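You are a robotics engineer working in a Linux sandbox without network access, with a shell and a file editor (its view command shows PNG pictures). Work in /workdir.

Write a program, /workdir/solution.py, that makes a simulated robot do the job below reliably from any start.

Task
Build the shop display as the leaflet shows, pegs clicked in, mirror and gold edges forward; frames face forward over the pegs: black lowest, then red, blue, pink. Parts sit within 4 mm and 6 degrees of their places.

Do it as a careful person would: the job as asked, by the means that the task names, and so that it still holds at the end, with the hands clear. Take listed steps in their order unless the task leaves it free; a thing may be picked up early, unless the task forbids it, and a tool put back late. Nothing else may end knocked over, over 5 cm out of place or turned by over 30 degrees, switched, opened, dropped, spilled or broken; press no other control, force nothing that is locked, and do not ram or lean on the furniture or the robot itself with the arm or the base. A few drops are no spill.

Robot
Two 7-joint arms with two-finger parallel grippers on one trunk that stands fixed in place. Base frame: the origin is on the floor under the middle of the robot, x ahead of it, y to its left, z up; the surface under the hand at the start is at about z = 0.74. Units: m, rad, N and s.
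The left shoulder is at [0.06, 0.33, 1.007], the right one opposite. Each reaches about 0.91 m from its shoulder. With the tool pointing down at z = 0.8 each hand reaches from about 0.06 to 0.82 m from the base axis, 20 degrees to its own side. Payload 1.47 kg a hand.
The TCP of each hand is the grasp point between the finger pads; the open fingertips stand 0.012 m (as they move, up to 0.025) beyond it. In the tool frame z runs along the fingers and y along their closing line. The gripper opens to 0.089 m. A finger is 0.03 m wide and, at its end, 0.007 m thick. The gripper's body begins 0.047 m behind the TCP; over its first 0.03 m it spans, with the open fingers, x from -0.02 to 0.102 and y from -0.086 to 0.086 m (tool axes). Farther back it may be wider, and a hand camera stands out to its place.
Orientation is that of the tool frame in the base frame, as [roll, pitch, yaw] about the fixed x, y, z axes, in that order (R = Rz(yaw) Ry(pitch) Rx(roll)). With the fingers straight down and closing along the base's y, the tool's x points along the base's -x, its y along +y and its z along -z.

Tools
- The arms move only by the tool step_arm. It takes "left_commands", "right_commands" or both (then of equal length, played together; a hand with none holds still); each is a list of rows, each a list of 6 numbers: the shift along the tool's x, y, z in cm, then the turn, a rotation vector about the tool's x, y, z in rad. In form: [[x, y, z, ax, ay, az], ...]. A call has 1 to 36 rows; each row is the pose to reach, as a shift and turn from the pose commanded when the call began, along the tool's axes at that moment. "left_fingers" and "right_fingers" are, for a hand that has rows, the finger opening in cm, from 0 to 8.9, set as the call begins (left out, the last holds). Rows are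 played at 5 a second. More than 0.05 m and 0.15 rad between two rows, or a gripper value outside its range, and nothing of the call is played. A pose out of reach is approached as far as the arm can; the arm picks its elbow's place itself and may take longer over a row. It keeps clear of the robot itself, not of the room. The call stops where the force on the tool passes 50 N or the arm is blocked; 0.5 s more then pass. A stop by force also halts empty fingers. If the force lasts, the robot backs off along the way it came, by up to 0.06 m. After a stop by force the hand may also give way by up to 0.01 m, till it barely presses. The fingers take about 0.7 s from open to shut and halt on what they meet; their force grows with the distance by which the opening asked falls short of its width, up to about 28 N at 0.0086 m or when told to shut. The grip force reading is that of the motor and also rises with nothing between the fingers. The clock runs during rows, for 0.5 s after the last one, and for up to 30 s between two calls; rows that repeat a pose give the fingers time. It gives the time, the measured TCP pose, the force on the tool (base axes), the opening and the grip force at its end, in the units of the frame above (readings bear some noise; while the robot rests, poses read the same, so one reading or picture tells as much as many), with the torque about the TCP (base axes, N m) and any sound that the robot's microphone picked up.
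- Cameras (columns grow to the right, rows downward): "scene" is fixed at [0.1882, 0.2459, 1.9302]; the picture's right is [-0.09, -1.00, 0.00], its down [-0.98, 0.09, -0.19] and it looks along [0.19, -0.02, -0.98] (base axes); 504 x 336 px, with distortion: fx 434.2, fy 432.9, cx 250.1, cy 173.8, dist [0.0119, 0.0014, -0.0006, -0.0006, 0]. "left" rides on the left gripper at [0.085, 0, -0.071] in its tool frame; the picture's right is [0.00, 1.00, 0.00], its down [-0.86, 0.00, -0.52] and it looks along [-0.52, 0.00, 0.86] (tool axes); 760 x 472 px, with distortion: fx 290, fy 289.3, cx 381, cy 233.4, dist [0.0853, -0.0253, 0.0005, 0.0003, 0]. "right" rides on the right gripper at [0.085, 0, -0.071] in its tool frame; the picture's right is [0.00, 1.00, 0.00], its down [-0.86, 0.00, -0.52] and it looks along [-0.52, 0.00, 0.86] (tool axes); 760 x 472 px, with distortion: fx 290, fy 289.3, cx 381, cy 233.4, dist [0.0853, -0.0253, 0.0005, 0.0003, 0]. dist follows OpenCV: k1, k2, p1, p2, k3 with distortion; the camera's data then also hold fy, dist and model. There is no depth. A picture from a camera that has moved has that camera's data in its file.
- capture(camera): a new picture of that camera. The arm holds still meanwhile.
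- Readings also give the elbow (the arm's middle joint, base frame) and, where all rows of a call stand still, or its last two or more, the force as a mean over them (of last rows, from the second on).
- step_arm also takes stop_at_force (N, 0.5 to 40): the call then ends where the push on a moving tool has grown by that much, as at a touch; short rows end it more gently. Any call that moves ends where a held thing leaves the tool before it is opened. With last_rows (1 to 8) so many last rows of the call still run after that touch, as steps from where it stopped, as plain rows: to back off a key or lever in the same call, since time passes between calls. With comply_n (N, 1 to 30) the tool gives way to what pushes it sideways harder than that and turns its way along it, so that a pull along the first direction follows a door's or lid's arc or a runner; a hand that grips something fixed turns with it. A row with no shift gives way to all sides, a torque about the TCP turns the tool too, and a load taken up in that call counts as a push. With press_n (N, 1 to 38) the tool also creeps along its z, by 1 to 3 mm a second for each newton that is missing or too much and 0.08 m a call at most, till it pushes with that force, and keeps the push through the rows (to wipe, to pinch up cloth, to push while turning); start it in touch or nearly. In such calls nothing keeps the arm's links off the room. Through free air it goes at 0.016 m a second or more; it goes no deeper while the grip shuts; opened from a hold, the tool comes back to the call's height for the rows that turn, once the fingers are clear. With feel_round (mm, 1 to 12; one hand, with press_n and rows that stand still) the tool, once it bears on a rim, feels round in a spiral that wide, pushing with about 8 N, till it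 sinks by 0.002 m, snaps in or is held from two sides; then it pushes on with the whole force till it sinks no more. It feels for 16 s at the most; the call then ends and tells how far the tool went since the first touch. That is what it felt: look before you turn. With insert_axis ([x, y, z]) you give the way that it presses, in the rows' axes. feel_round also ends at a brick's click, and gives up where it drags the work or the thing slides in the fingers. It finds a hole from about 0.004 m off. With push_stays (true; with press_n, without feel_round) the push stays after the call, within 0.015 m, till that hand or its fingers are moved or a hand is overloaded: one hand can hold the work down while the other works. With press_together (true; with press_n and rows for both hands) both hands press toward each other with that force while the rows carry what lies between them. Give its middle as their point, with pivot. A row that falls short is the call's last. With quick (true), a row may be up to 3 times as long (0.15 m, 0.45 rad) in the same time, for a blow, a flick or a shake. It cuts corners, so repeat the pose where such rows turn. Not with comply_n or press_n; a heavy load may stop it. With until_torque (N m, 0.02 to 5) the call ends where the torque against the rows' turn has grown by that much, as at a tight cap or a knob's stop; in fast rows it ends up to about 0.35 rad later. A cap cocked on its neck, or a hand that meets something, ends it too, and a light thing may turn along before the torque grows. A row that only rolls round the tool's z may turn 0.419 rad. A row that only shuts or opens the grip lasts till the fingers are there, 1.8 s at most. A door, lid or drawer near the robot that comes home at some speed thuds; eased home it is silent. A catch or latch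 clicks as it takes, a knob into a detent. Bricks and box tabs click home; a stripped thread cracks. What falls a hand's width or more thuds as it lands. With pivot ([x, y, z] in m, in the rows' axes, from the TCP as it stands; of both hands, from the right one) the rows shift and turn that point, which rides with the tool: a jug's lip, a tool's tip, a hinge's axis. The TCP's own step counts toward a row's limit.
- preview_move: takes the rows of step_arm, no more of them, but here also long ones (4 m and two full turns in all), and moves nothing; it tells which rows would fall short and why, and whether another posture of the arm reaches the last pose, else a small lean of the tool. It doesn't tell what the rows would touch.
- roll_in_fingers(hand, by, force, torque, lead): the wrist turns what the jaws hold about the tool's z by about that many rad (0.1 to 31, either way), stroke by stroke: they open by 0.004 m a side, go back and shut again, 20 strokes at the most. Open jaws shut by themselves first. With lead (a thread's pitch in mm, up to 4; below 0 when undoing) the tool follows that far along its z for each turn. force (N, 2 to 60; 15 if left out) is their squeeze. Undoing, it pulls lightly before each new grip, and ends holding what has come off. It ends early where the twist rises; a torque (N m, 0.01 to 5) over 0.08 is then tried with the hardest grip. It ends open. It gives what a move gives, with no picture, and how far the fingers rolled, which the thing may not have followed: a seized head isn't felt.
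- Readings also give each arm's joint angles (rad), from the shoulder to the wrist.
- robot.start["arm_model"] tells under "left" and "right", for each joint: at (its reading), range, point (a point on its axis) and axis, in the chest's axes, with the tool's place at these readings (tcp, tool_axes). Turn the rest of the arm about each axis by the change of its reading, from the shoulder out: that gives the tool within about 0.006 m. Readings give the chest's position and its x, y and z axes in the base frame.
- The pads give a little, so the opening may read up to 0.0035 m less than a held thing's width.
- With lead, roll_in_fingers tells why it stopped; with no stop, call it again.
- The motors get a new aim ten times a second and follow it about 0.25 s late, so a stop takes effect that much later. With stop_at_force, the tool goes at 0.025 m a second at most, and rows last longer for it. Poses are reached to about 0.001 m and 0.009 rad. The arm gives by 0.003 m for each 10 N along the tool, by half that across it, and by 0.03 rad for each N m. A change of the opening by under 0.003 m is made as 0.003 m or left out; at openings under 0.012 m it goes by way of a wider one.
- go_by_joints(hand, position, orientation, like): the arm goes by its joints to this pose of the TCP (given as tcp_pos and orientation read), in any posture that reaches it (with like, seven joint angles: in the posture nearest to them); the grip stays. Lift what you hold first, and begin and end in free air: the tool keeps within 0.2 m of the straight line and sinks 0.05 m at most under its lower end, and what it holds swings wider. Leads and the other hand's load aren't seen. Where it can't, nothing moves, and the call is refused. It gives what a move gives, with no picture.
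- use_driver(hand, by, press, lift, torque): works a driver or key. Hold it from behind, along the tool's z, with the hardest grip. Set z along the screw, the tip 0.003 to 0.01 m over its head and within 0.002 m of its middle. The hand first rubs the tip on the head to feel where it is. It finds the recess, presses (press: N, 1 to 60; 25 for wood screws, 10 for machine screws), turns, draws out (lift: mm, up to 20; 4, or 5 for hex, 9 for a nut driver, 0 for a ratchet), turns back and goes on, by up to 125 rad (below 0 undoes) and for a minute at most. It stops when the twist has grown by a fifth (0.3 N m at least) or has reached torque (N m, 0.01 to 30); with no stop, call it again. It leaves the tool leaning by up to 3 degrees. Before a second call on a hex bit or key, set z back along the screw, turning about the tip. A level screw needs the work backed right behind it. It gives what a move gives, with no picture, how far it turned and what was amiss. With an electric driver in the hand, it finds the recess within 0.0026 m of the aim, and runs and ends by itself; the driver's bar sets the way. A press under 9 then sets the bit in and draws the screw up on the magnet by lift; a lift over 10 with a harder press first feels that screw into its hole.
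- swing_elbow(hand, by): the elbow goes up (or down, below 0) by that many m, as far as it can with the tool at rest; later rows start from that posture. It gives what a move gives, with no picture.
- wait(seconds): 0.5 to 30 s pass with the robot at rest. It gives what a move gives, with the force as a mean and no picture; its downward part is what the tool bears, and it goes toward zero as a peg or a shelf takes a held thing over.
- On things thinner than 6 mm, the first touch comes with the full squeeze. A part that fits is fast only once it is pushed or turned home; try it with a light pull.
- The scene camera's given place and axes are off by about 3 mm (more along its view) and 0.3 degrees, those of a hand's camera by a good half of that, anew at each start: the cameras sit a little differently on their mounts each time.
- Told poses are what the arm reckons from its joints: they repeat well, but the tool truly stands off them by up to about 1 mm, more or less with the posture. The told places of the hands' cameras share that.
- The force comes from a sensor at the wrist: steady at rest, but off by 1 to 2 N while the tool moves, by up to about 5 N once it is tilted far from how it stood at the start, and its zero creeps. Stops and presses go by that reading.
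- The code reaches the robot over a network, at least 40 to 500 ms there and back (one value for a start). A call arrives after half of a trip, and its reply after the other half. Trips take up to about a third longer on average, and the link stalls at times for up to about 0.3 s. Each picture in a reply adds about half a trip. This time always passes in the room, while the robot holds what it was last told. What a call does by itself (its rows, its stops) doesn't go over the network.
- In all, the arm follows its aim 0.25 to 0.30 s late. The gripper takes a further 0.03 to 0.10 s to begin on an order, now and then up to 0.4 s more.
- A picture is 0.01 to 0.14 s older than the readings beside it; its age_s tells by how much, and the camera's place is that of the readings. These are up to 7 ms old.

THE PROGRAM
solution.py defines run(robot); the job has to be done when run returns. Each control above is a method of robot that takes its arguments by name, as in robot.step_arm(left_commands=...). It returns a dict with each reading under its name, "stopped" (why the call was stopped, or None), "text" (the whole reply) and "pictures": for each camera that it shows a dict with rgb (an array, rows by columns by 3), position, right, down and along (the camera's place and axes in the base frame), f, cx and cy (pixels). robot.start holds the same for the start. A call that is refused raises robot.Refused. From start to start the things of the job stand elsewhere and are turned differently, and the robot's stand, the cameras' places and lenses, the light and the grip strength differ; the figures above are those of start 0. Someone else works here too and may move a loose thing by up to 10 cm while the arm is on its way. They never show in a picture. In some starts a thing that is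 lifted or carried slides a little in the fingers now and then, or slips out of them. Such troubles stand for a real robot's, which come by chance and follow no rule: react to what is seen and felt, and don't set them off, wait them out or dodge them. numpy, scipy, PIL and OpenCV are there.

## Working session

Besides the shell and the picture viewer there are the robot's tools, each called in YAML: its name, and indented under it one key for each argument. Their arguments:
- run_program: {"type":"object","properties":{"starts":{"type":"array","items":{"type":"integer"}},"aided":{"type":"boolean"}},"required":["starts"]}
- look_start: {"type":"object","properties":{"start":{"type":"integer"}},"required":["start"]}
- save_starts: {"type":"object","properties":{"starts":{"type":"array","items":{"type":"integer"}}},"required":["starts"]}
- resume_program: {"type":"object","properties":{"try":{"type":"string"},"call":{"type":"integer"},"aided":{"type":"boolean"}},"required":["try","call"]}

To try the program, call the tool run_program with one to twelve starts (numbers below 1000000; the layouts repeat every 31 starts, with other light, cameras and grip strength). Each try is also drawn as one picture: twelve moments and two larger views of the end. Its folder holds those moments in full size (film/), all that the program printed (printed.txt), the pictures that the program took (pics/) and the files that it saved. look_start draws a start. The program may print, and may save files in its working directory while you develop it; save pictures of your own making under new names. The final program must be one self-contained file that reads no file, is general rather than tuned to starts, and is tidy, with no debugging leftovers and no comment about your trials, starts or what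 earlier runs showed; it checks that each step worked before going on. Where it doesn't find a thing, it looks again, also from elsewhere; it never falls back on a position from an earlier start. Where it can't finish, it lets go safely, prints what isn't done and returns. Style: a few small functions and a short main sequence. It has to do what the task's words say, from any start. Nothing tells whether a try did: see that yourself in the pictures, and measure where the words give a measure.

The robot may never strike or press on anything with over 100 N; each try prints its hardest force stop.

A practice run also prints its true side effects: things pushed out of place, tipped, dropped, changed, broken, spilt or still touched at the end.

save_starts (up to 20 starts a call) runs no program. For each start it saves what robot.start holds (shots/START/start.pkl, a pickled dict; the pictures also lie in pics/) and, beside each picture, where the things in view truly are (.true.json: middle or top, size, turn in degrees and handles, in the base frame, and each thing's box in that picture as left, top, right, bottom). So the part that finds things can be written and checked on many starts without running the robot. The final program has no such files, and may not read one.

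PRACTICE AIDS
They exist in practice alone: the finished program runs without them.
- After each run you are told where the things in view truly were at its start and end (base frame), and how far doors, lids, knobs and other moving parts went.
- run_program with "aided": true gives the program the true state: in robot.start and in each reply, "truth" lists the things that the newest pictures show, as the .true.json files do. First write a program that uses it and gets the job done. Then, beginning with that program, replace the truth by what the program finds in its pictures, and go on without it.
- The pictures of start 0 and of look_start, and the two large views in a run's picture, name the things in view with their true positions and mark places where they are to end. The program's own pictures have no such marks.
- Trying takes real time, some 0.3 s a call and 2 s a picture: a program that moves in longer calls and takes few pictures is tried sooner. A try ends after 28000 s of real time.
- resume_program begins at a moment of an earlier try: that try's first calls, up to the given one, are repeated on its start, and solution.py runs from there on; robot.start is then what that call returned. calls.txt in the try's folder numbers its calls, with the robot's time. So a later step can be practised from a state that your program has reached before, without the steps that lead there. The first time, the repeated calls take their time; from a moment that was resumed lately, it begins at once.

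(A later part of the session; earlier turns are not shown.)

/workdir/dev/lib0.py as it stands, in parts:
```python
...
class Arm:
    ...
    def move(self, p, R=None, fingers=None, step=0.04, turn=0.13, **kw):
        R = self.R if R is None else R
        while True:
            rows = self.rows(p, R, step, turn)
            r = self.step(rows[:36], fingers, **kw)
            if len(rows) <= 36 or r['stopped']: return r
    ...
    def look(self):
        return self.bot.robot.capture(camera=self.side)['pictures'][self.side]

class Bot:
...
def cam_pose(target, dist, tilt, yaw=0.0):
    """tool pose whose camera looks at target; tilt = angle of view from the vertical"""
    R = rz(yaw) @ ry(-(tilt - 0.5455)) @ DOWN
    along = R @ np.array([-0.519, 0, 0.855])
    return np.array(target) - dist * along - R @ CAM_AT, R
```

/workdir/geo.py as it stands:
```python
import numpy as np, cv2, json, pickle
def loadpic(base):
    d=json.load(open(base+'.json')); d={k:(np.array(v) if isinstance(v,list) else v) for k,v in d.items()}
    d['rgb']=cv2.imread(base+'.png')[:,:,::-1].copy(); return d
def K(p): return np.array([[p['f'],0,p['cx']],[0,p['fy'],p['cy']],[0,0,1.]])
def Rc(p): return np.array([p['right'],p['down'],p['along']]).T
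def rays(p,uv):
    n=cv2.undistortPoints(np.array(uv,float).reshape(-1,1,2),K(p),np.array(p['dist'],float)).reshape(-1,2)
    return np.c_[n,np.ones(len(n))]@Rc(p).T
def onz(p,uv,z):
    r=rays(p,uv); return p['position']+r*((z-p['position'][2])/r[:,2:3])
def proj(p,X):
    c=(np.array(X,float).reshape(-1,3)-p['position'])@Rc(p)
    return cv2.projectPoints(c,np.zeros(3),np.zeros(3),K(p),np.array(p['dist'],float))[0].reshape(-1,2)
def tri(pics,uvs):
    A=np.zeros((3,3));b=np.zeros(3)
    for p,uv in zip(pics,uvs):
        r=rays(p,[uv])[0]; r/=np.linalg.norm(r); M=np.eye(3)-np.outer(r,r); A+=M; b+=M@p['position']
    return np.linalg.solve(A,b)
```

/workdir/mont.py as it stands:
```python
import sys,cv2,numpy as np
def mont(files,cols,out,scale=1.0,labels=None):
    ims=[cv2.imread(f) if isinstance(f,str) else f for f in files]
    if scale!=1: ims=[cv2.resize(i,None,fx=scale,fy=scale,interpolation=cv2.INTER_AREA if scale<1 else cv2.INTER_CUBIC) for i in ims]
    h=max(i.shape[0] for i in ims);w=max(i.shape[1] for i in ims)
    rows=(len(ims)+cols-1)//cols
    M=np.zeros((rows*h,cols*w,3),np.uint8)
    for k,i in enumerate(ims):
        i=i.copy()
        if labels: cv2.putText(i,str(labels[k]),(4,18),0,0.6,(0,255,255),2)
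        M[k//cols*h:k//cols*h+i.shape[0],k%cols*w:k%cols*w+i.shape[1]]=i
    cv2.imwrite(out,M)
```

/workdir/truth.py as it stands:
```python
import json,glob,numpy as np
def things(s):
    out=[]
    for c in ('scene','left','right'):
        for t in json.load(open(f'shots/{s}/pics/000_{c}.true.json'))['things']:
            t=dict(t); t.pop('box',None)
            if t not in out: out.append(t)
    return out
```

View /workdir/view/m1.png

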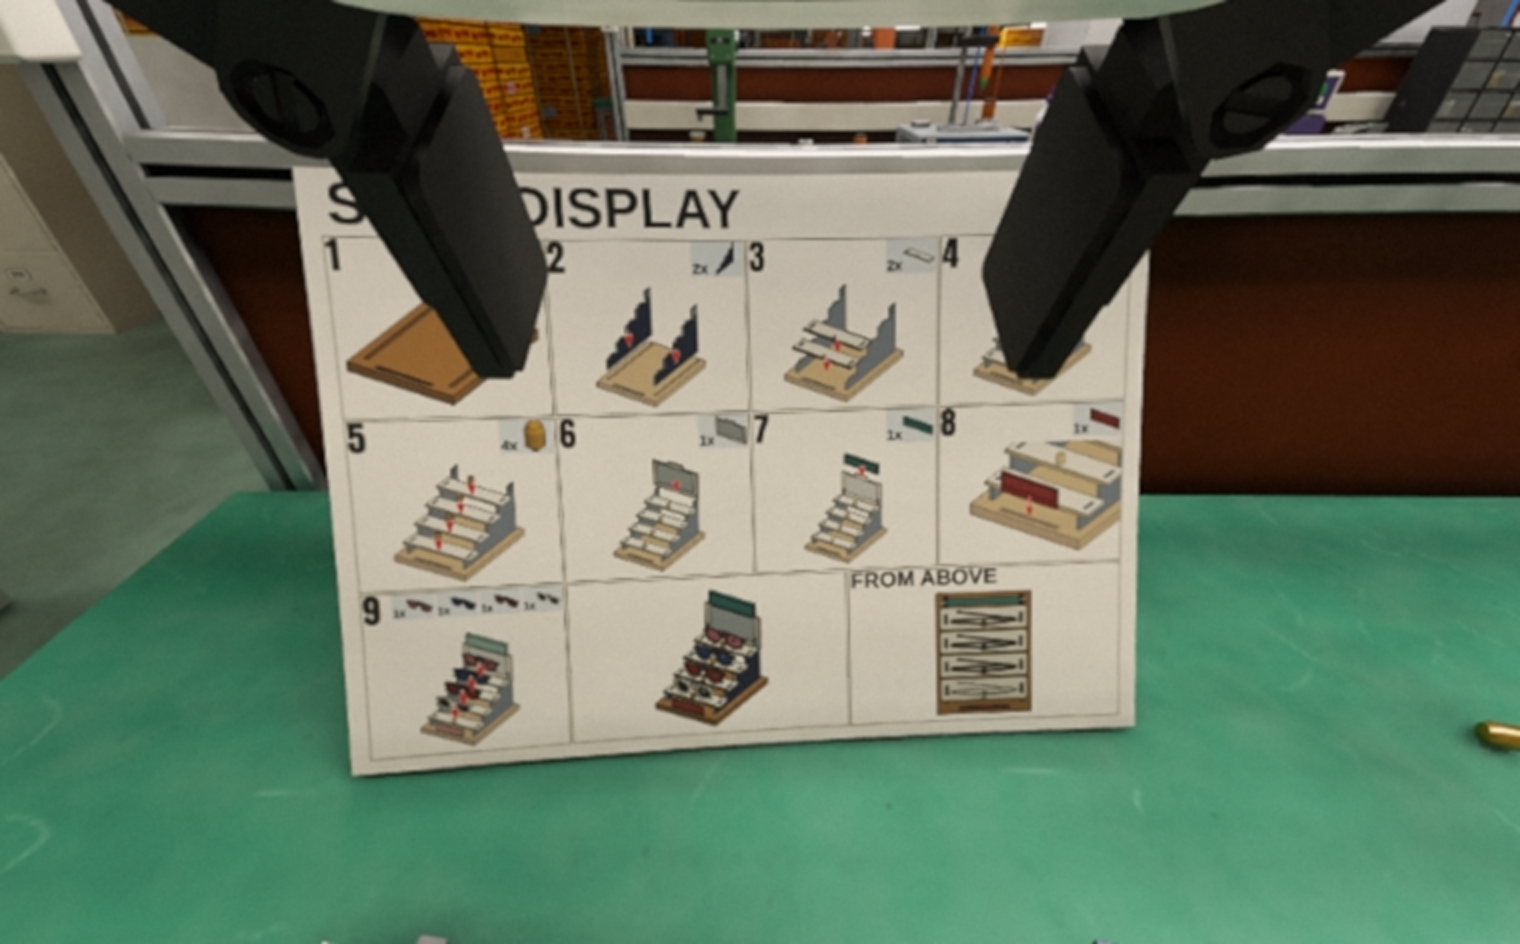

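View /workdir/view/m2.png

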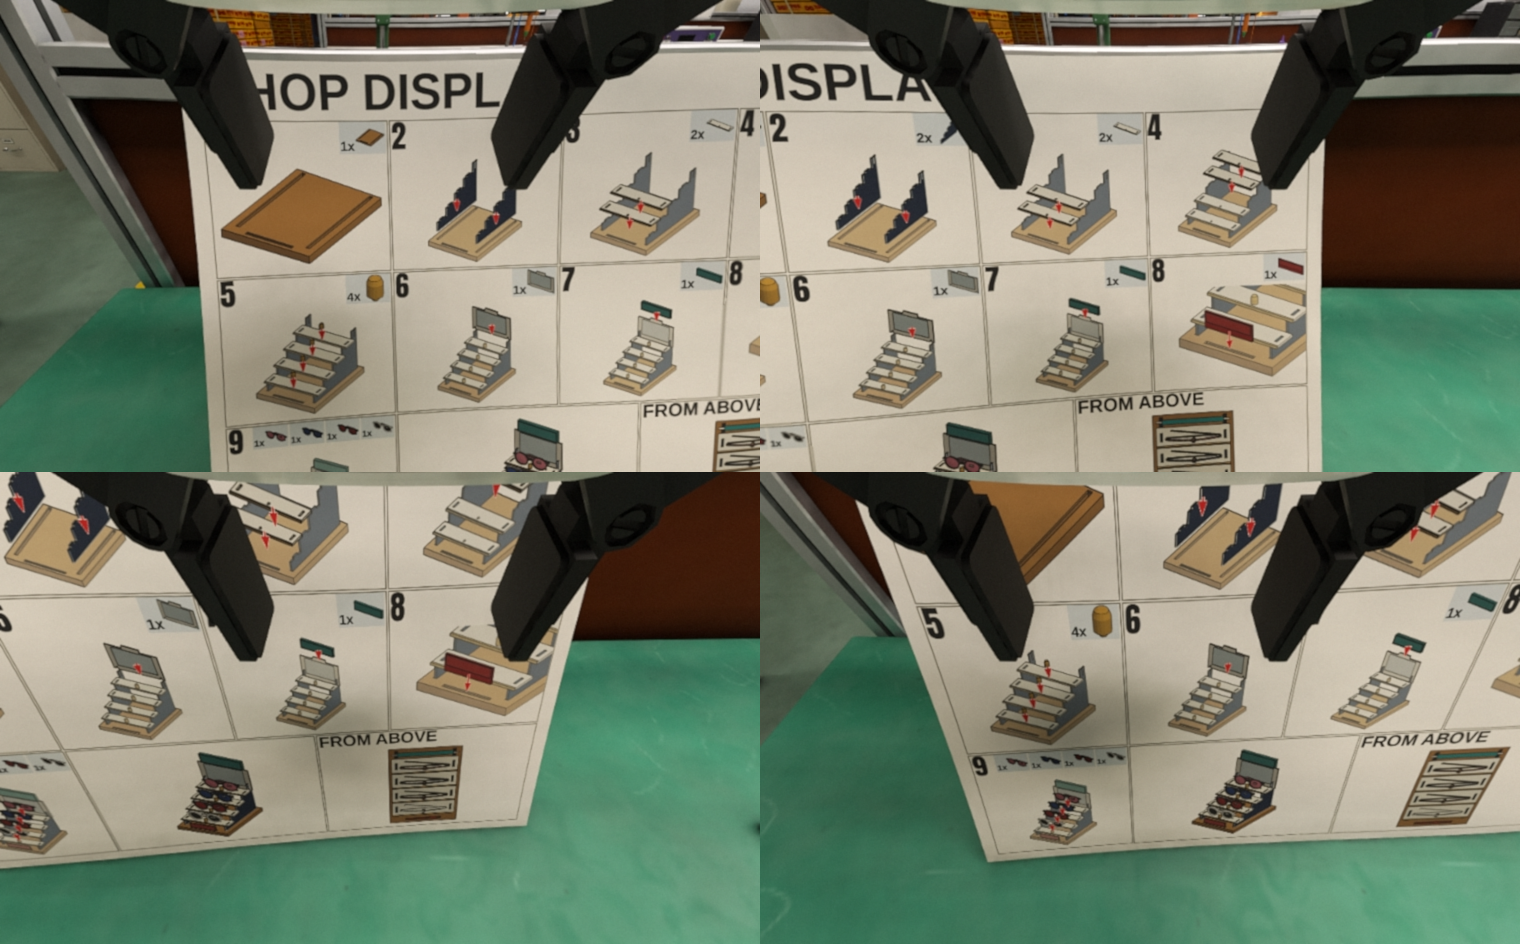

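```bash
cd /workdir; cat > dev/t2.py <<'E'
def view(A, t, d, tilt, yaw):
    p, R = cam_pose(t, d, math.radians(tilt), math.radians(yaw))
    hi = 0.97
    if A.p[2] < hi - 0.01: A.move([*A.p[:2], hi])
    A.move([p[0], p[1], max(p[2], hi)], R)
    r = A.move(p, R)
    print(A.side, t, np.round(p, 3), A.p, A.q, [l for l in r['text'].split('\n') if 'reach' in l])
    A.look()
def run(robot):
    b = Bot(robot); L = b.left; Rt = b.right
    view(L, [0.413, 0.2, 0.76], 0.28, 10, 0)
    view(L, [0.413, 0.2, 0.76], 0.2, 20, 90)
    view(L, [0.433, 0.346, 0.83], 0.2, 60, 81)
    view(L, [0.49, 0.338, 0.87], 0.16, 55, 81)
    view(L, [0.37, 0.356, 0.81], 0.16, 55, 81)
    view(L, [0.44, 0.37, 0.85], 0.2, 10, -9)
    view(L, [0.42, 0.565, 0.757], 0.16, 10, -9)
    view(L, [0.36, 0.57, 0.757], 0.16, 35, 0)
    view(L, [0.26, 0.274, 0.746], 0.13, 25, 60)
    view(L, [0.27, 0.38, 0.746], 0.15, 25, 60)
    L.move([0.3, 0.5, 1.0])
    view(Rt, [0.467, 0.03, 0.80], 0.2, 60, 86)
    view(Rt, [0.467, 0.02, 0.80], 0.2, 15, 0)
    view(Rt, [0.427, -0.15, 0.765], 0.16, 30, -9)
    view(Rt, [0.517, -0.16, 0.765], 0.16, 30, 9)
    view(Rt, [0.427, -0.15, 0.765], 0.17, 10, 81)
    view(Rt, [0.342, -0.249, 0.746], 0.125, 25, 27)
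    view(Rt, [0.342, -0.249, 0.746], 0.125, 40, 117)
E
cat dev/lib0.py dev/t2.py > solution.py
```

```text
(no output)
```

run_program:
  starts: [6]

```text
start 6: the program ran to its end; ended at 84 s after 66 calls; force stops 0; side effects: none; picture: runs/005_start6/film.png
truly, at the start (base frame, m): display plinth middle [0.413, 0.2, 0.75], turned -90.0 degrees; stepped side panel middle [0.441, 0.393, 0.819], turned -9.0 degrees; stepped side panel middle [0.433, 0.346, 0.819], turned -9.0 degrees; display shelf middle [0.325, 0.578, 0.754], turned -99.0 degrees; display frame middle [0.427, -0.15, 0.763], turned 81.0 degrees; display shelf middle [0.402, 0.565, 0.754], turned -99.0 degrees; display frame middle [0.215, -0.109, 0.763], turned -96.0 degrees; display shelf middle [0.479, 0.553, 0.754], turned -99.0 degrees; display frame middle [0.517, -0.16, 0.763], turned -81.0 degrees; display shelf middle [0.556, 0.54, 0.754], turned -99.0 degrees; display frame middle [0.278, -0.149, 0.763], turned -109.0 degrees; mirror panel middle [0.469, 0.053, 0.8], turned -4.0 degrees; header sign middle [0.466, 0.017, 0.766], turned -4.0 degrees; name plate middle [0.464, -0.019, 0.763], turned -4.0 degrees; nose peg middle [0.342, -0.249, 0.746], turned 117.0 degrees; nose peg middle [0.24, 0.274, 0.746], turned 63.0 degrees
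truly, at the end (base frame, m): display plinth middle [0.413, 0.2, 0.75], turned -90.0 degrees; stepped side panel middle [0.441, 0.393, 0.819], turned -9.0 degrees; stepped side panel middle [0.433, 0.346, 0.819], turned -9.0 degrees; display shelf middle [0.325, 0.578, 0.754], turned -99.0 degrees; display frame middle [0.427, -0.15, 0.763], turned 81.0 degrees; display shelf middle [0.402, 0.565, 0.754], turned -99.0 degrees; display frame middle [0.215, -0.109, 0.763], turned -96.0 degrees; display shelf middle [0.479, 0.553, 0.754], turned -99.0 degrees; display frame middle [0.517, -0.16, 0.763], turned -81.0 degrees; display shelf middle [0.556, 0.54, 0.754], turned -99.0 degrees; display frame middle [0.278, -0.149, 0.763], turned -109.0 degrees; mirror panel middle [0.469, 0.053, 0.8], turned -4.0 degrees; header sign middle [0.466, 0.017, 0.766], turned -4.0 degrees; name plate middle [0.464, -0.019, 0.763], turned -4.0 degrees; nose peg middle [0.342, -0.249, 0.746], turned 117.0 degrees; nose peg middle [0.24, 0.274, 0.746], turned 63.0 degrees
left [0.413, 0.2, 0.76] [0.418 0.2   0.939] [0.417  0.1993 0.9388] [ 1.979 -0.386 -1.56   2.066 -0.215  1.428 -2.583] []
left [0.413, 0.2, 0.76] [0.413 0.201 0.862] [0.4137 0.2013 0.8617] [ 1.201 -0.293 -0.946  2.583 -0.075  0.686 -1.239] []
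left [0.433, 0.346, 0.83] [0.423 0.282 0.909] [0.4215 0.2822 0.9079] [ 0.976 -0.218 -0.557  2.445 -0.663  1.136 -0.927] []
left [0.49, 0.338, 0.87] [0.486 0.314 0.931] [0.4858 0.3132 0.9311] [ 0.956 -0.101 -0.709  2.26  -0.545  1.072 -1.178] []
left [0.37, 0.356, 0.81] [0.366 0.332 0.871] [0.3675 0.3318 0.8703] [ 0.901 -0.463 -0.642  2.71  -0.806  1.063 -0.909] []
left [0.44, 0.37, 0.85] [0.458 0.367 0.95 ] [0.459  0.3672 0.9503] [ 1.792 -0.656 -1.559  1.922 -0.576  1.656 -2.855] []
left [0.42, 0.565, 0.757] [0.445 0.561 0.818] [0.4443 0.5605 0.8169] [ 1.593 -1.223 -1.623  1.901 -1.199  1.784 -2.981] []
left [0.36, 0.57, 0.757] [0.358 0.57  0.823] [0.3575 0.5687 0.8227] [ 0.89  -1.477 -1.415  2.466 -1.4    1.531 -2.918] []
left [0.26, 0.274, 0.746] [0.271 0.293 0.784] [0.2713 0.2919 0.7847] [ 0.834 -0.716 -1.045  3.049 -0.799  0.75  -1.494] []
left [0.27, 0.38, 0.746] [0.277 0.392 0.802] [0.2765 0.3905 0.8027] [ 0.693 -1.084 -1.264  2.927 -1.044  1.173 -1.67 ] []
right [0.467, 0.03, 0.8] [ 0.462 -0.034  0.879] [ 0.4595 -0.0466  0.9691] [ 2.55  -1.981 -0.899  2.159 -1.592  1.885 -3.058] ['right hand out of reach, approached as far as the arm can: row 1 (row 1: joint 2, 7 at its end (1 is at the shoulder); short by 0.029 m and 0.052 rad)']
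right [0.467, 0.02, 0.8] [0.477 0.02  0.901] [0.4758 0.0207 0.9009] [ 2.93  -1.496 -1.292  1.456 -1.241  1.932 -1.794] []
right [0.427, -0.15, 0.765] [ 0.43  -0.151  0.831] [ 0.4296 -0.151   0.8296] [ 2.218 -1.667 -1.34   2.29  -1.466  1.817 -1.616] []
right [0.517, -0.16, 0.765] [ 0.52  -0.159  0.831] [ 0.521  -0.1591  0.83  ] [ 2.335 -1.663 -1.339  2.    -1.545  1.831 -2.114] []
right [0.427, -0.15, 0.765] [ 0.431 -0.126  0.835] [ 0.4315 -0.1267  0.8353] [ 2.606 -1.587 -1.344  2.023 -1.452  2.152 -3.049] []
right [0.342, -0.249, 0.746] [ 0.363 -0.238  0.779] [ 0.3635 -0.2387  0.7793] [ 1.84  -1.67  -1.477  2.566 -1.47   1.784 -2.339] []
right [0.342, -0.249, 0.746] [ 0.335 -0.236  0.785] [ 0.3429 -0.2346  0.9716] [ 2.375 -2.019 -0.648  2.367 -1.127  2.452 -3.061] ['right hand out of reach, approached as far as the arm can: row 1 (row 1: joint 2, 7 at its end (1 is at the shoulder); short by 0.037 m and 0.105 rad)']
```

```bash
cd /workdir; ls runs/005_start6/pics/*.png | xargs -n1 basename | tr '\n' ' '; python3 -c "
from mont import *
import glob
fs=sorted(glob.glob('runs/005_start6/pics/*_left.png'))[1:]
ims=[cv2.rotate(cv2.imread(f),cv2.ROTATE_180) for f in fs]
mont(ims[:6],2,'view/m1.png',labels=[f[-12:] for f in fs[:6]])
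fr=sorted(glob.glob('runs/005_start6/pics/*_right.png'))[1:]
imr=[cv2.rotate(cv2.imread(f),cv2.ROTATE_180) for f in fr]
mont(ims[6:]+imr[:2],2,'view/m2.png',labels=[f[-13:] for f in fs[6:]+fr[:2]])
mont(imr[2:6],2,'view/m3.png',labels=[f[-13:] for f in fr[2:]])
"
```

```text
000_left.png 000_right.png 000_scene.png 003_left.png 008_left.png 013_left.png 017_left.png 022_left.png 027_left.png 032_left.png 036_left.png 041_left.png 046_left.png 052_right.png 055_right.png 060_right.png 065_right.png 070_right.png 075_right.png 080_right.png 
```

View /workdir/view/m1.png

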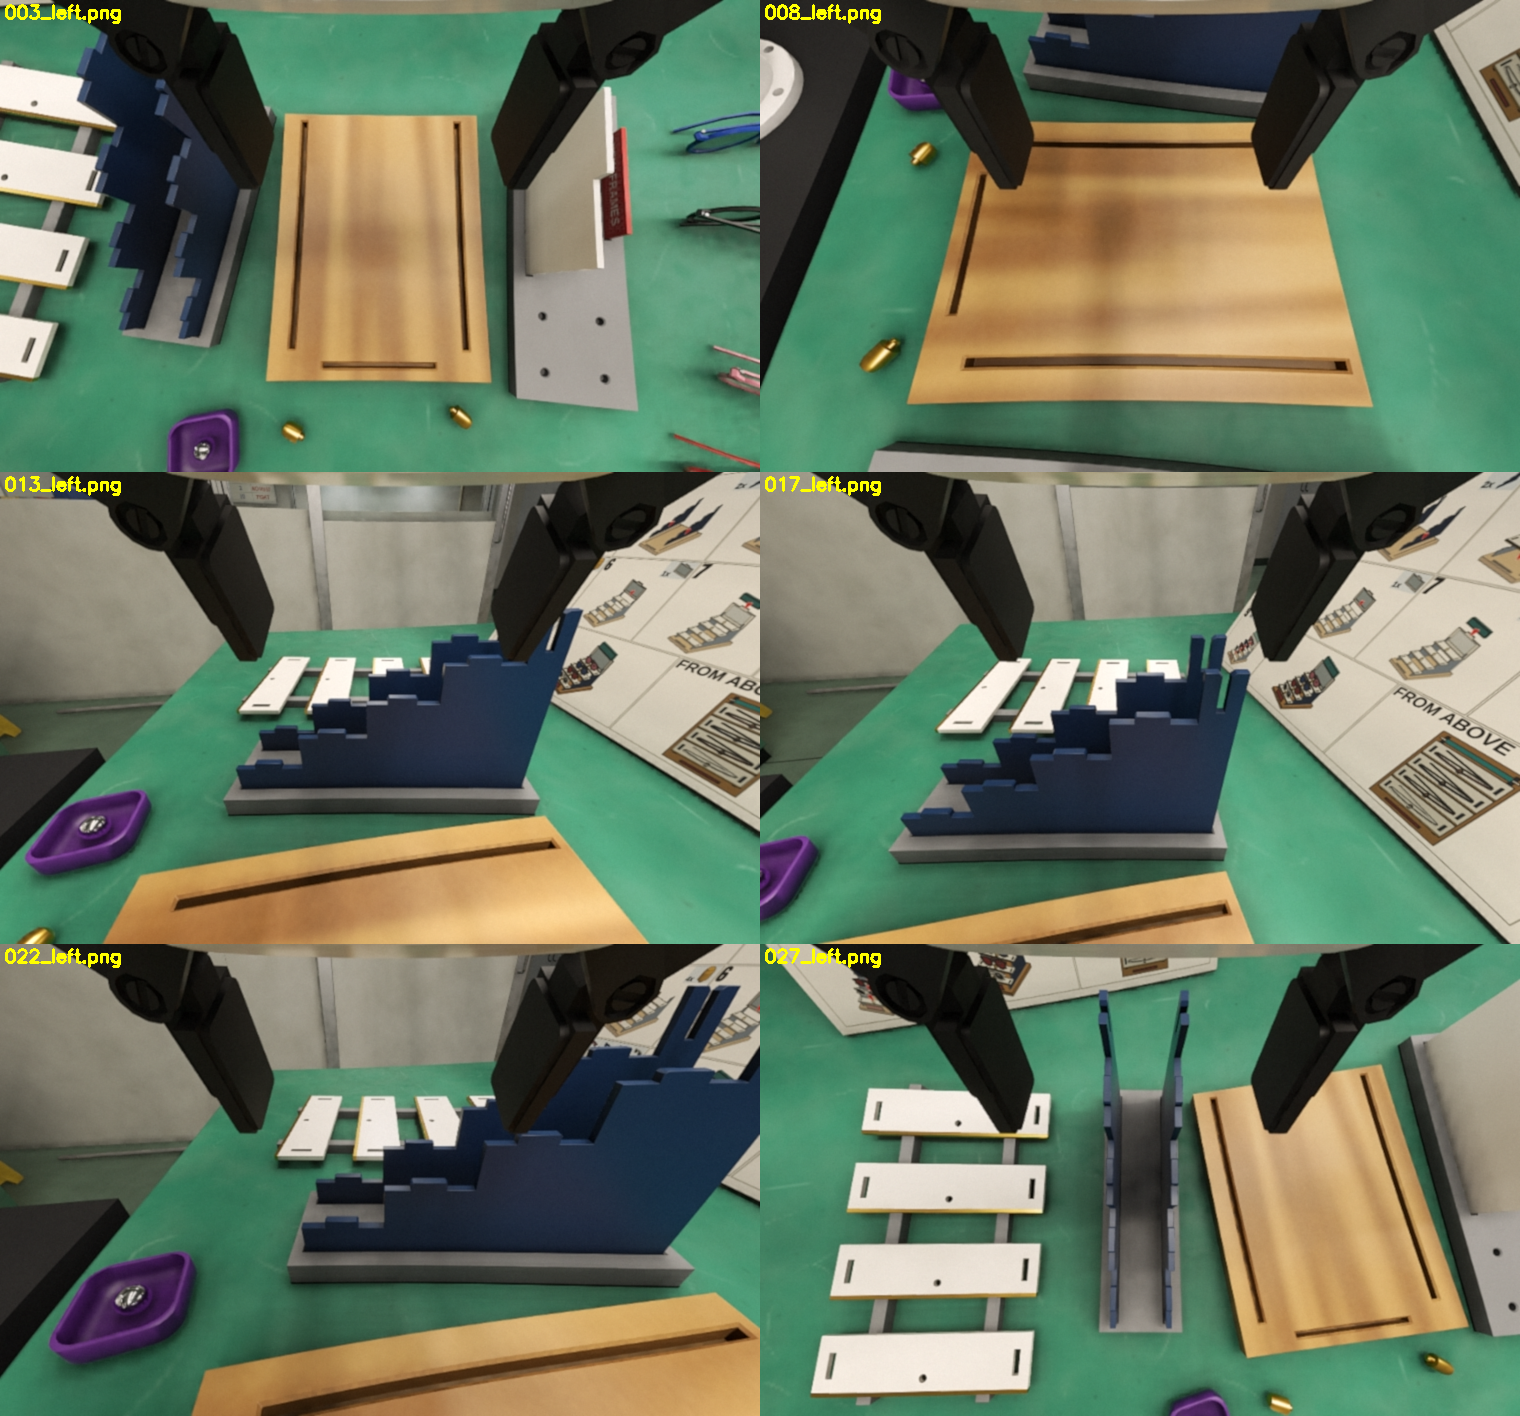

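View /workdir/view/m2.png

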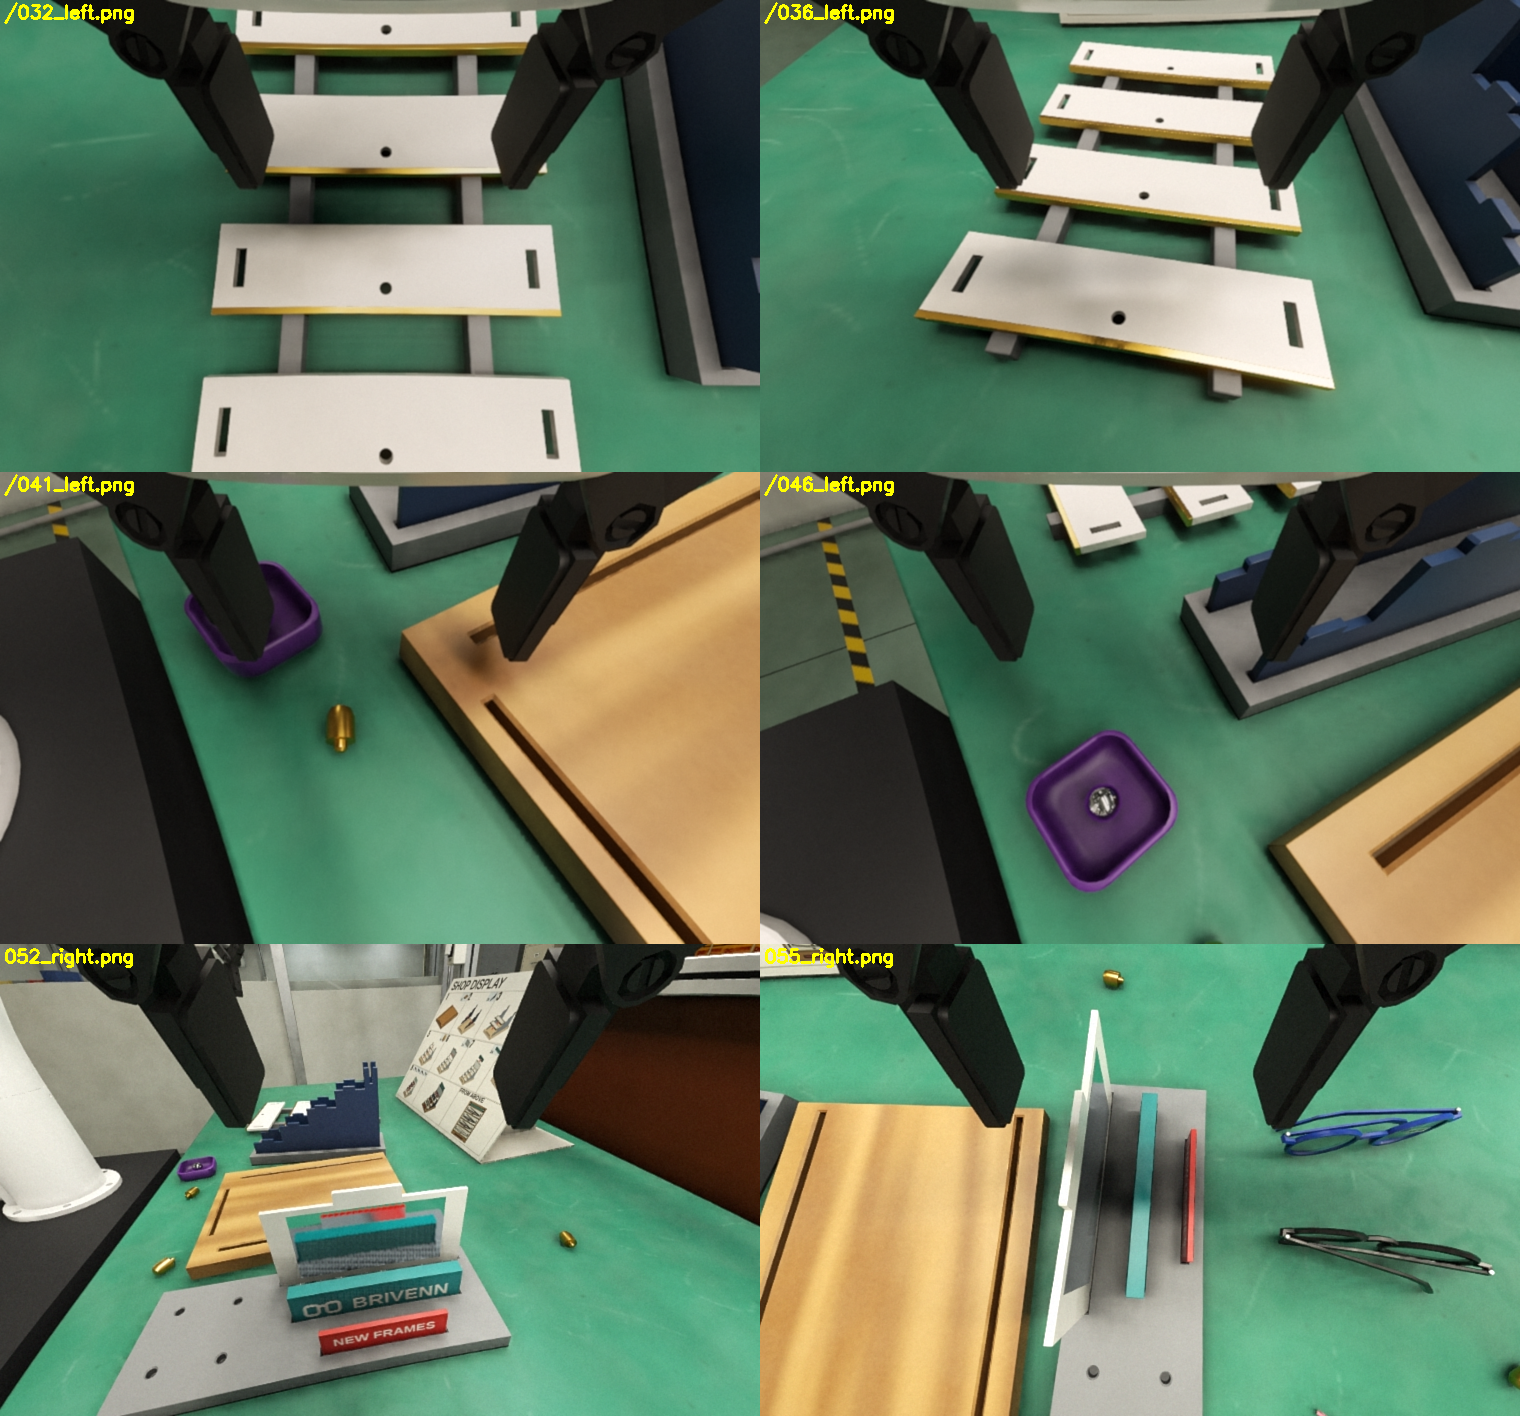

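View /workdir/view/m3.png

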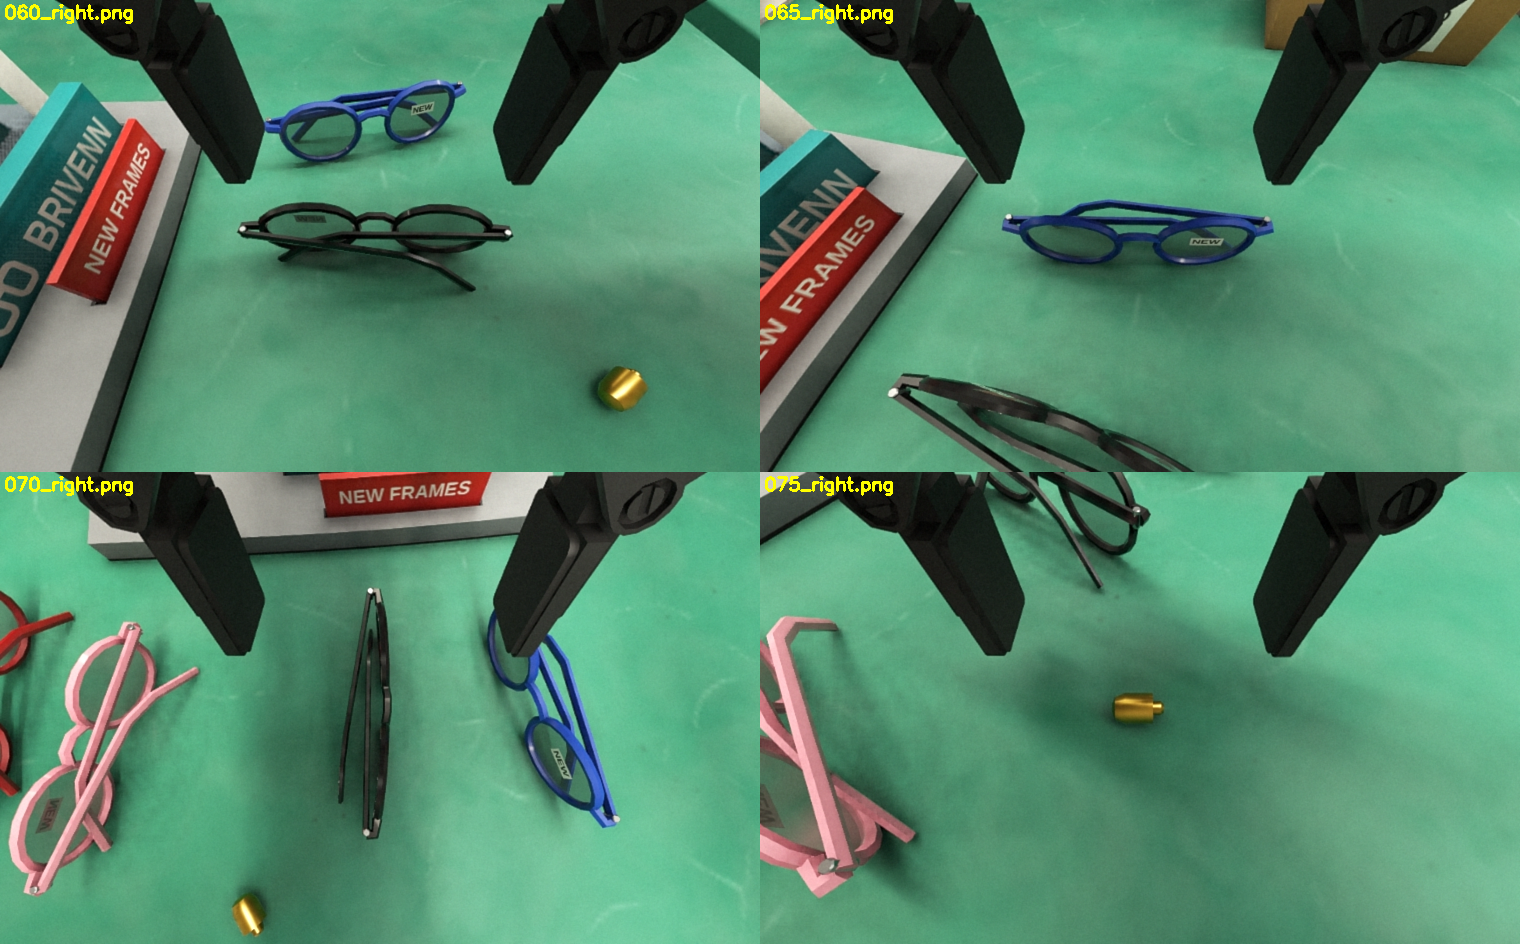

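```bash
cd /workdir; python3 -c "
from truth import *
import pickle
for s in range(31):
    T=things(s)
    def d(t,side): 
        c=t['centre']; return np.hypot(c[0]-0.06,c[1]-(0.33 if side=='L' else -0.33))
    pl=[t for t in T if 'plinth' in t['name']][0]
    c=pl['centre']
    o=f'{s:2d} pl({c[0]:.2f},{c[1]:.2f},{pl[\"yaw\"]:4.0f}) far L{np.hypot(c[0]+.11-.06,c[1]-.33):.2f} R{np.hypot(c[0]+.11-.06,c[1]+.33):.2f}'
    o+=' side '+' '.join(f'{d(t,\"L\"):.2f}/{t[\"yaw\"]:.0f}' for t in T if 'side' in t['name'])[:9]
    sh=[t for t in T if 'shelf' in t['name']]
    o+=f' shelf {max(d(t,\"L\") for t in sh):.2f}/'+','.join(sorted(set(str(int(t['yaw'])) for t in sh)))
    o+=' fr '+' '.join(f'{d(t,\"L\"):.2f}|{d(t,\"R\"):.2f}/{t[\"yaw\"]:<4.0f}' for t in T if 'frame' in t['name'])
    o+=' hd '+' '.join(f'{d(t,\"L\"):.2f}|{d(t,\"R\"):.2f}/{t[\"yaw\"]:<4.0f}' for t in T if 'header' in t['name'])
    o+=' mi '+' '.join(f'{d(t,\"L\"):.2f}|{d(t,\"R\"):.2f}' for t in T if 'mirror' in t['name'])
    print(o)
"
```

```text
 0 pl(0.51,0.20, -90) far L0.58 R0.77 side 0.48/-8 0 shelf 0.57/-109 fr 0.66|0.46/96   0.60|0.33/-91  0.72|0.49/-92  0.58|0.42/-114 hd 0.40|0.44/-99  mi 0.56|0.61
 1 pl(0.48,0.13, -95) far L0.56 R0.70 side 0.55/6 0. shelf 0.66/-103 fr 0.80|0.46/-173 0.66|0.33/-85  0.80|0.60/-79  0.64|0.40/-91  hd 0.68|0.82/-146 mi 0.63|0.63
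 2 pl(0.46,0.25, -90) far L0.52 R0.77 side 0.40/2 0. shelf 0.62/-96 fr 0.68|0.43/-108 0.51|0.32/-85  0.71|0.57/-66  0.57|0.37/-114 hd 0.71|0.82/71   mi 0.49|0.61
 3 pl(0.71,0.15, -92) far L0.78 R0.90 side 0.62/-4 0 shelf 0.68/-99 fr 0.60|0.43/-68  0.73|0.47/-91  0.90|0.83/-97  0.74|0.53/-106 hd 0.82|0.60/76   mi 0.72|0.71
 4 pl(0.47,0.24,  91) far L0.53 R0.77 side 0.46/8 0. shelf 0.65/-97 fr 0.62|0.53/-120 0.53|0.38/-93  0.75|0.65/-92  0.60|0.44/-89  hd 0.57|0.64/0    mi 0.55|0.66
 5 pl(0.58,0.20, -90) far L0.65 R0.83 side 0.53/3 0. shelf 0.71/-105 fr 0.70|0.51/82   0.58|0.36/-107 0.81|0.64/-108 0.66|0.48/-93  hd 0.76|0.76/-103 mi 0.60|0.63
 6 pl(0.41,0.20, -90) far L0.48 R0.70 side 0.39/-9 0 shelf 0.54/-99 fr 0.60|0.41/81   0.47|0.27/-96  0.67|0.49/-81  0.53|0.28/-109 hd 0.51|0.53/-4   mi 0.49|0.56
 7 pl(0.73,0.08,  84) far L0.82 R0.88 side 0.66/2 0. shelf 0.69/-88 fr 0.84|0.60/-77  0.73|0.46/-100 0.94|0.70/-84  0.78|0.53/-108 hd 0.87|0.66/88   mi 0.71|0.65
 8 pl(0.64,0.11, -92) far L0.72 R0.82 side 0.57/1 0. shelf 0.71/-75 fr 0.80|0.44/91   0.71|0.38/-76  0.83|0.59/-87  0.75|0.50/-86  hd 0.91|0.83/113  mi 0.69|0.64
 9 pl(0.50,0.21, -90) far L0.56 R0.77 side 0.54/0 0. shelf 0.60/-85 fr 0.71|0.50/-73  0.58|0.35/-126 0.79|0.61/-117 0.63|0.41/-85  hd 0.80|0.73/55   mi 0.55|0.59
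10 pl(0.60,0.26, -84) far L0.66 R0.88 side 0.57/-4 0 shelf 0.69/-87 fr 0.70|0.58/-106 0.58|0.45/-111 0.77|0.69/-94  0.65|0.51/-92  hd 0.88|0.86/-87  mi 0.65|0.74
11 pl(0.56,0.15, -90) far L0.64 R0.78 side 0.52/-5 0 shelf 0.58/-99 fr 0.85|0.56/91   0.63|0.39/-94  0.83|0.73/-93  0.76|0.48/-117 hd 0.76|0.88/-115 mi 0.63|0.63
12 pl(0.65,0.30, -96) far L0.70 R0.94 side 0.65/2 0. shelf 0.73/-103 fr 0.84|0.87/149  0.57|0.48/-94  0.75|0.73/-90  0.70|0.67/-119 hd 0.65|0.59/86   mi 0.62|0.76
13 pl(0.66,0.13, -89) far L0.74 R0.85 side 0.51/-7 0 shelf 0.61/-99 fr 0.78|0.53/-98  0.68|0.39/-80  0.80|0.62/-79  0.73|0.46/-93  hd 0.62|0.58/0    mi 0.60|0.60
14 pl(0.66,0.25, -90) far L0.72 R0.92 side 0.63/5 0. shelf 0.73/-96 fr 0.81|0.88/-105 0.61|0.49/-71  0.80|0.68/-74  0.69|0.56/-91  hd 0.47|0.57/102  mi 0.67|0.77
15 pl(0.66,0.30, -89) far L0.71 R0.95 side 0.66/0 0. shelf 0.83/-93 fr 0.75|0.69/75   0.63|0.50/-114 0.83|0.79/-61  0.66|0.59/-102 hd 0.68|0.83/-175 mi 0.69|0.80
16 pl(0.72,0.17, -92) far L0.79 R0.92 side 0.60/-1 0 shelf 0.80/-64 fr 0.72|0.61/0    0.69|0.48/-97  0.93|0.77/-62  0.82|0.62/-91  hd 0.73|0.71/0    mi 0.71|0.73
17 pl(0.46,0.15, -90) far L0.54 R0.70 side 0.45/-1 0 shelf 0.59/-108 fr 0.83|0.64/81   0.69|0.39/-89  0.75|0.51/-116 0.62|0.36/-89  hd 0.73|0.75/-80  mi 0.56|0.57
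18 pl(0.56,0.30, -90) far L0.61 R0.88 side 0.55/0 0. shelf 0.72/-103 fr 0.68|0.56/-118 0.54|0.45/-85  0.74|0.66/-96  0.63|0.50/-86  hd 0.71|0.82/141  mi 0.52|0.70
19 pl(0.60,0.09,  97) far L0.69 R0.77 side 0.53/1 0. shelf 0.60/-71 fr 0.76|0.51/99   0.71|0.35/-96  0.80|0.57/-92  0.75|0.45/-75  hd 0.40|0.50/-86  mi 0.66|0.60
20 pl(0.64,0.28, -94) far L0.69 R0.92 side 0.67/5 0. shelf 0.79/-89 fr 0.53|0.44/-88  0.60|0.50/-94  0.69|0.62/-92  0.66|0.54/-68  hd 0.62|0.72/5    mi 0.61|0.74
21 pl(0.46,0.15, -90) far L0.54 R0.70 side 0.43/-4 0 shelf 0.59/-74 fr 0.69|0.46/-98  0.64|0.30/-86  0.80|0.65/-84  0.62|0.36/-99  hd 0.59|0.56/-2   mi 0.57|0.58
22 pl(0.46,0.13,  89) far L0.54 R0.68 side 0.47/-6 0 shelf 0.63/-101 fr 0.83|0.64/-126 0.59|0.33/-117 0.78|0.56/-86  0.68|0.41/-114 hd 0.74|0.69/91   mi 0.59|0.58
23 pl(0.61,0.17,  89) far L0.68 R0.83 side 0.48/0 0. shelf 0.66/-93 fr 0.77|0.65/67   0.55|0.34/-88  0.73|0.57/-93  0.60|0.42/-121 hd 0.57|0.56/-4   mi 0.55|0.58
24 pl(0.48,0.29, -81) far L0.53 R0.82 side 0.52/-6 0 shelf 0.65/-88 fr 0.57|0.40/91   0.41|0.43/-101 0.67|0.59/-93  0.56|0.48/-76  hd 0.67|0.92/-72  mi 0.54|0.68
25 pl(0.56,0.25, -90) far L0.62 R0.84 side 0.58/4 0. shelf 0.63/-88 fr 0.78|0.77/11   0.57|0.41/-85  0.79|0.69/-105 0.60|0.49/-111 hd 0.74|0.88/141  mi 0.56|0.68
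26 pl(0.56,0.25, -90) far L0.62 R0.84 side 0.60/2 0. shelf 0.73/-90 fr 0.84|0.94/93   0.55|0.39/-78  0.76|0.64/-68  0.60|0.46/-86  hd 0.36|0.66/-96  mi 0.58|0.69
27 pl(0.52,0.20, -85) far L0.58 R0.78 side 0.48/-1 0 shelf 0.65/-90 fr 0.65|0.51/81   0.54|0.34/-94  0.72|0.56/-97  0.63|0.44/-94  hd 0.78|0.78/89   mi 0.55|0.61
28 pl(0.49,0.18, -95) far L0.56 R0.74 side 0.52/5 0. shelf 0.61/-69 fr 0.72|0.47/95   0.58|0.34/-83  0.80|0.65/-82  0.66|0.44/-90  hd 0.76|0.86/79   mi 0.56|0.61
29 pl(0.56,0.20,  87) far L0.63 R0.81 side 0.55/-6 0 shelf 0.64/-107 fr 0.66|0.45/-93  0.62|0.37/-96  0.74|0.54/-103 0.62|0.42/-95  hd 0.60|0.59/-7   mi 0.58|0.62
30 pl(0.50,0.25, -92) far L0.56 R0.80 side 0.47/-3 0 shelf 0.59/-99 fr 0.63|0.55/93   0.59|0.36/-99  0.73|0.58/-103 0.58|0.47/-120 hd 0.32|0.55/-82  mi 0.54|0.65
```

```bash
cd /workdir; cat > ortho.py <<'E'
from geo import *
def ortho(p,x0,x1,y0,y1,z,res):
    xs=np.arange(x1,x0,-res); ys=np.arange(y1,y0,-res)
    X,Y=np.meshgrid(xs,ys,indexing='ij'); P=np.stack([X,Y,np.full_like(X,z)],-1).reshape(-1,3)
    c=(P-p['position'])@Rc(p); n=c[:,:2]/c[:,2:]; r2=(n**2).sum(1); k=p['dist']
    f=1+k[0]*r2+k[1]*r2**2
    u=n[:,0]*f*p['f']+p['cx']; v=n[:,1]*f*p['fy']+p['cy']; u[(c[:,2]<0.01)|(r2>2.4)]=-9
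    return cv2.remap(p['rgb'][:,:,::-1].copy(),u.reshape(X.shape).astype('f4'),v.reshape(X.shape).astype('f4'),cv2.INTER_CUBIC)
E
python3 -c "
from ortho import *
from mont import *
S=[3,7,8,10,12,14,15,16,20,19,23,13]
ims=[]
for s in S:
    o=ortho(loadpic(f'shots/{s}/pics/000_scene'),0.3,1.1,-0.45,0.85,0.75,0.0026)
    for y in (0.33,-0.33): cv2.circle(o,(int((0.85-y)/0.0026),int((1.1-0.06)/0.0026)),int(0.72/0.0026),(0,255,255),1)
    ims.append(o)
mont(ims,3,'view/m1.png',labels=S)
"
```

```text
(no output)
```

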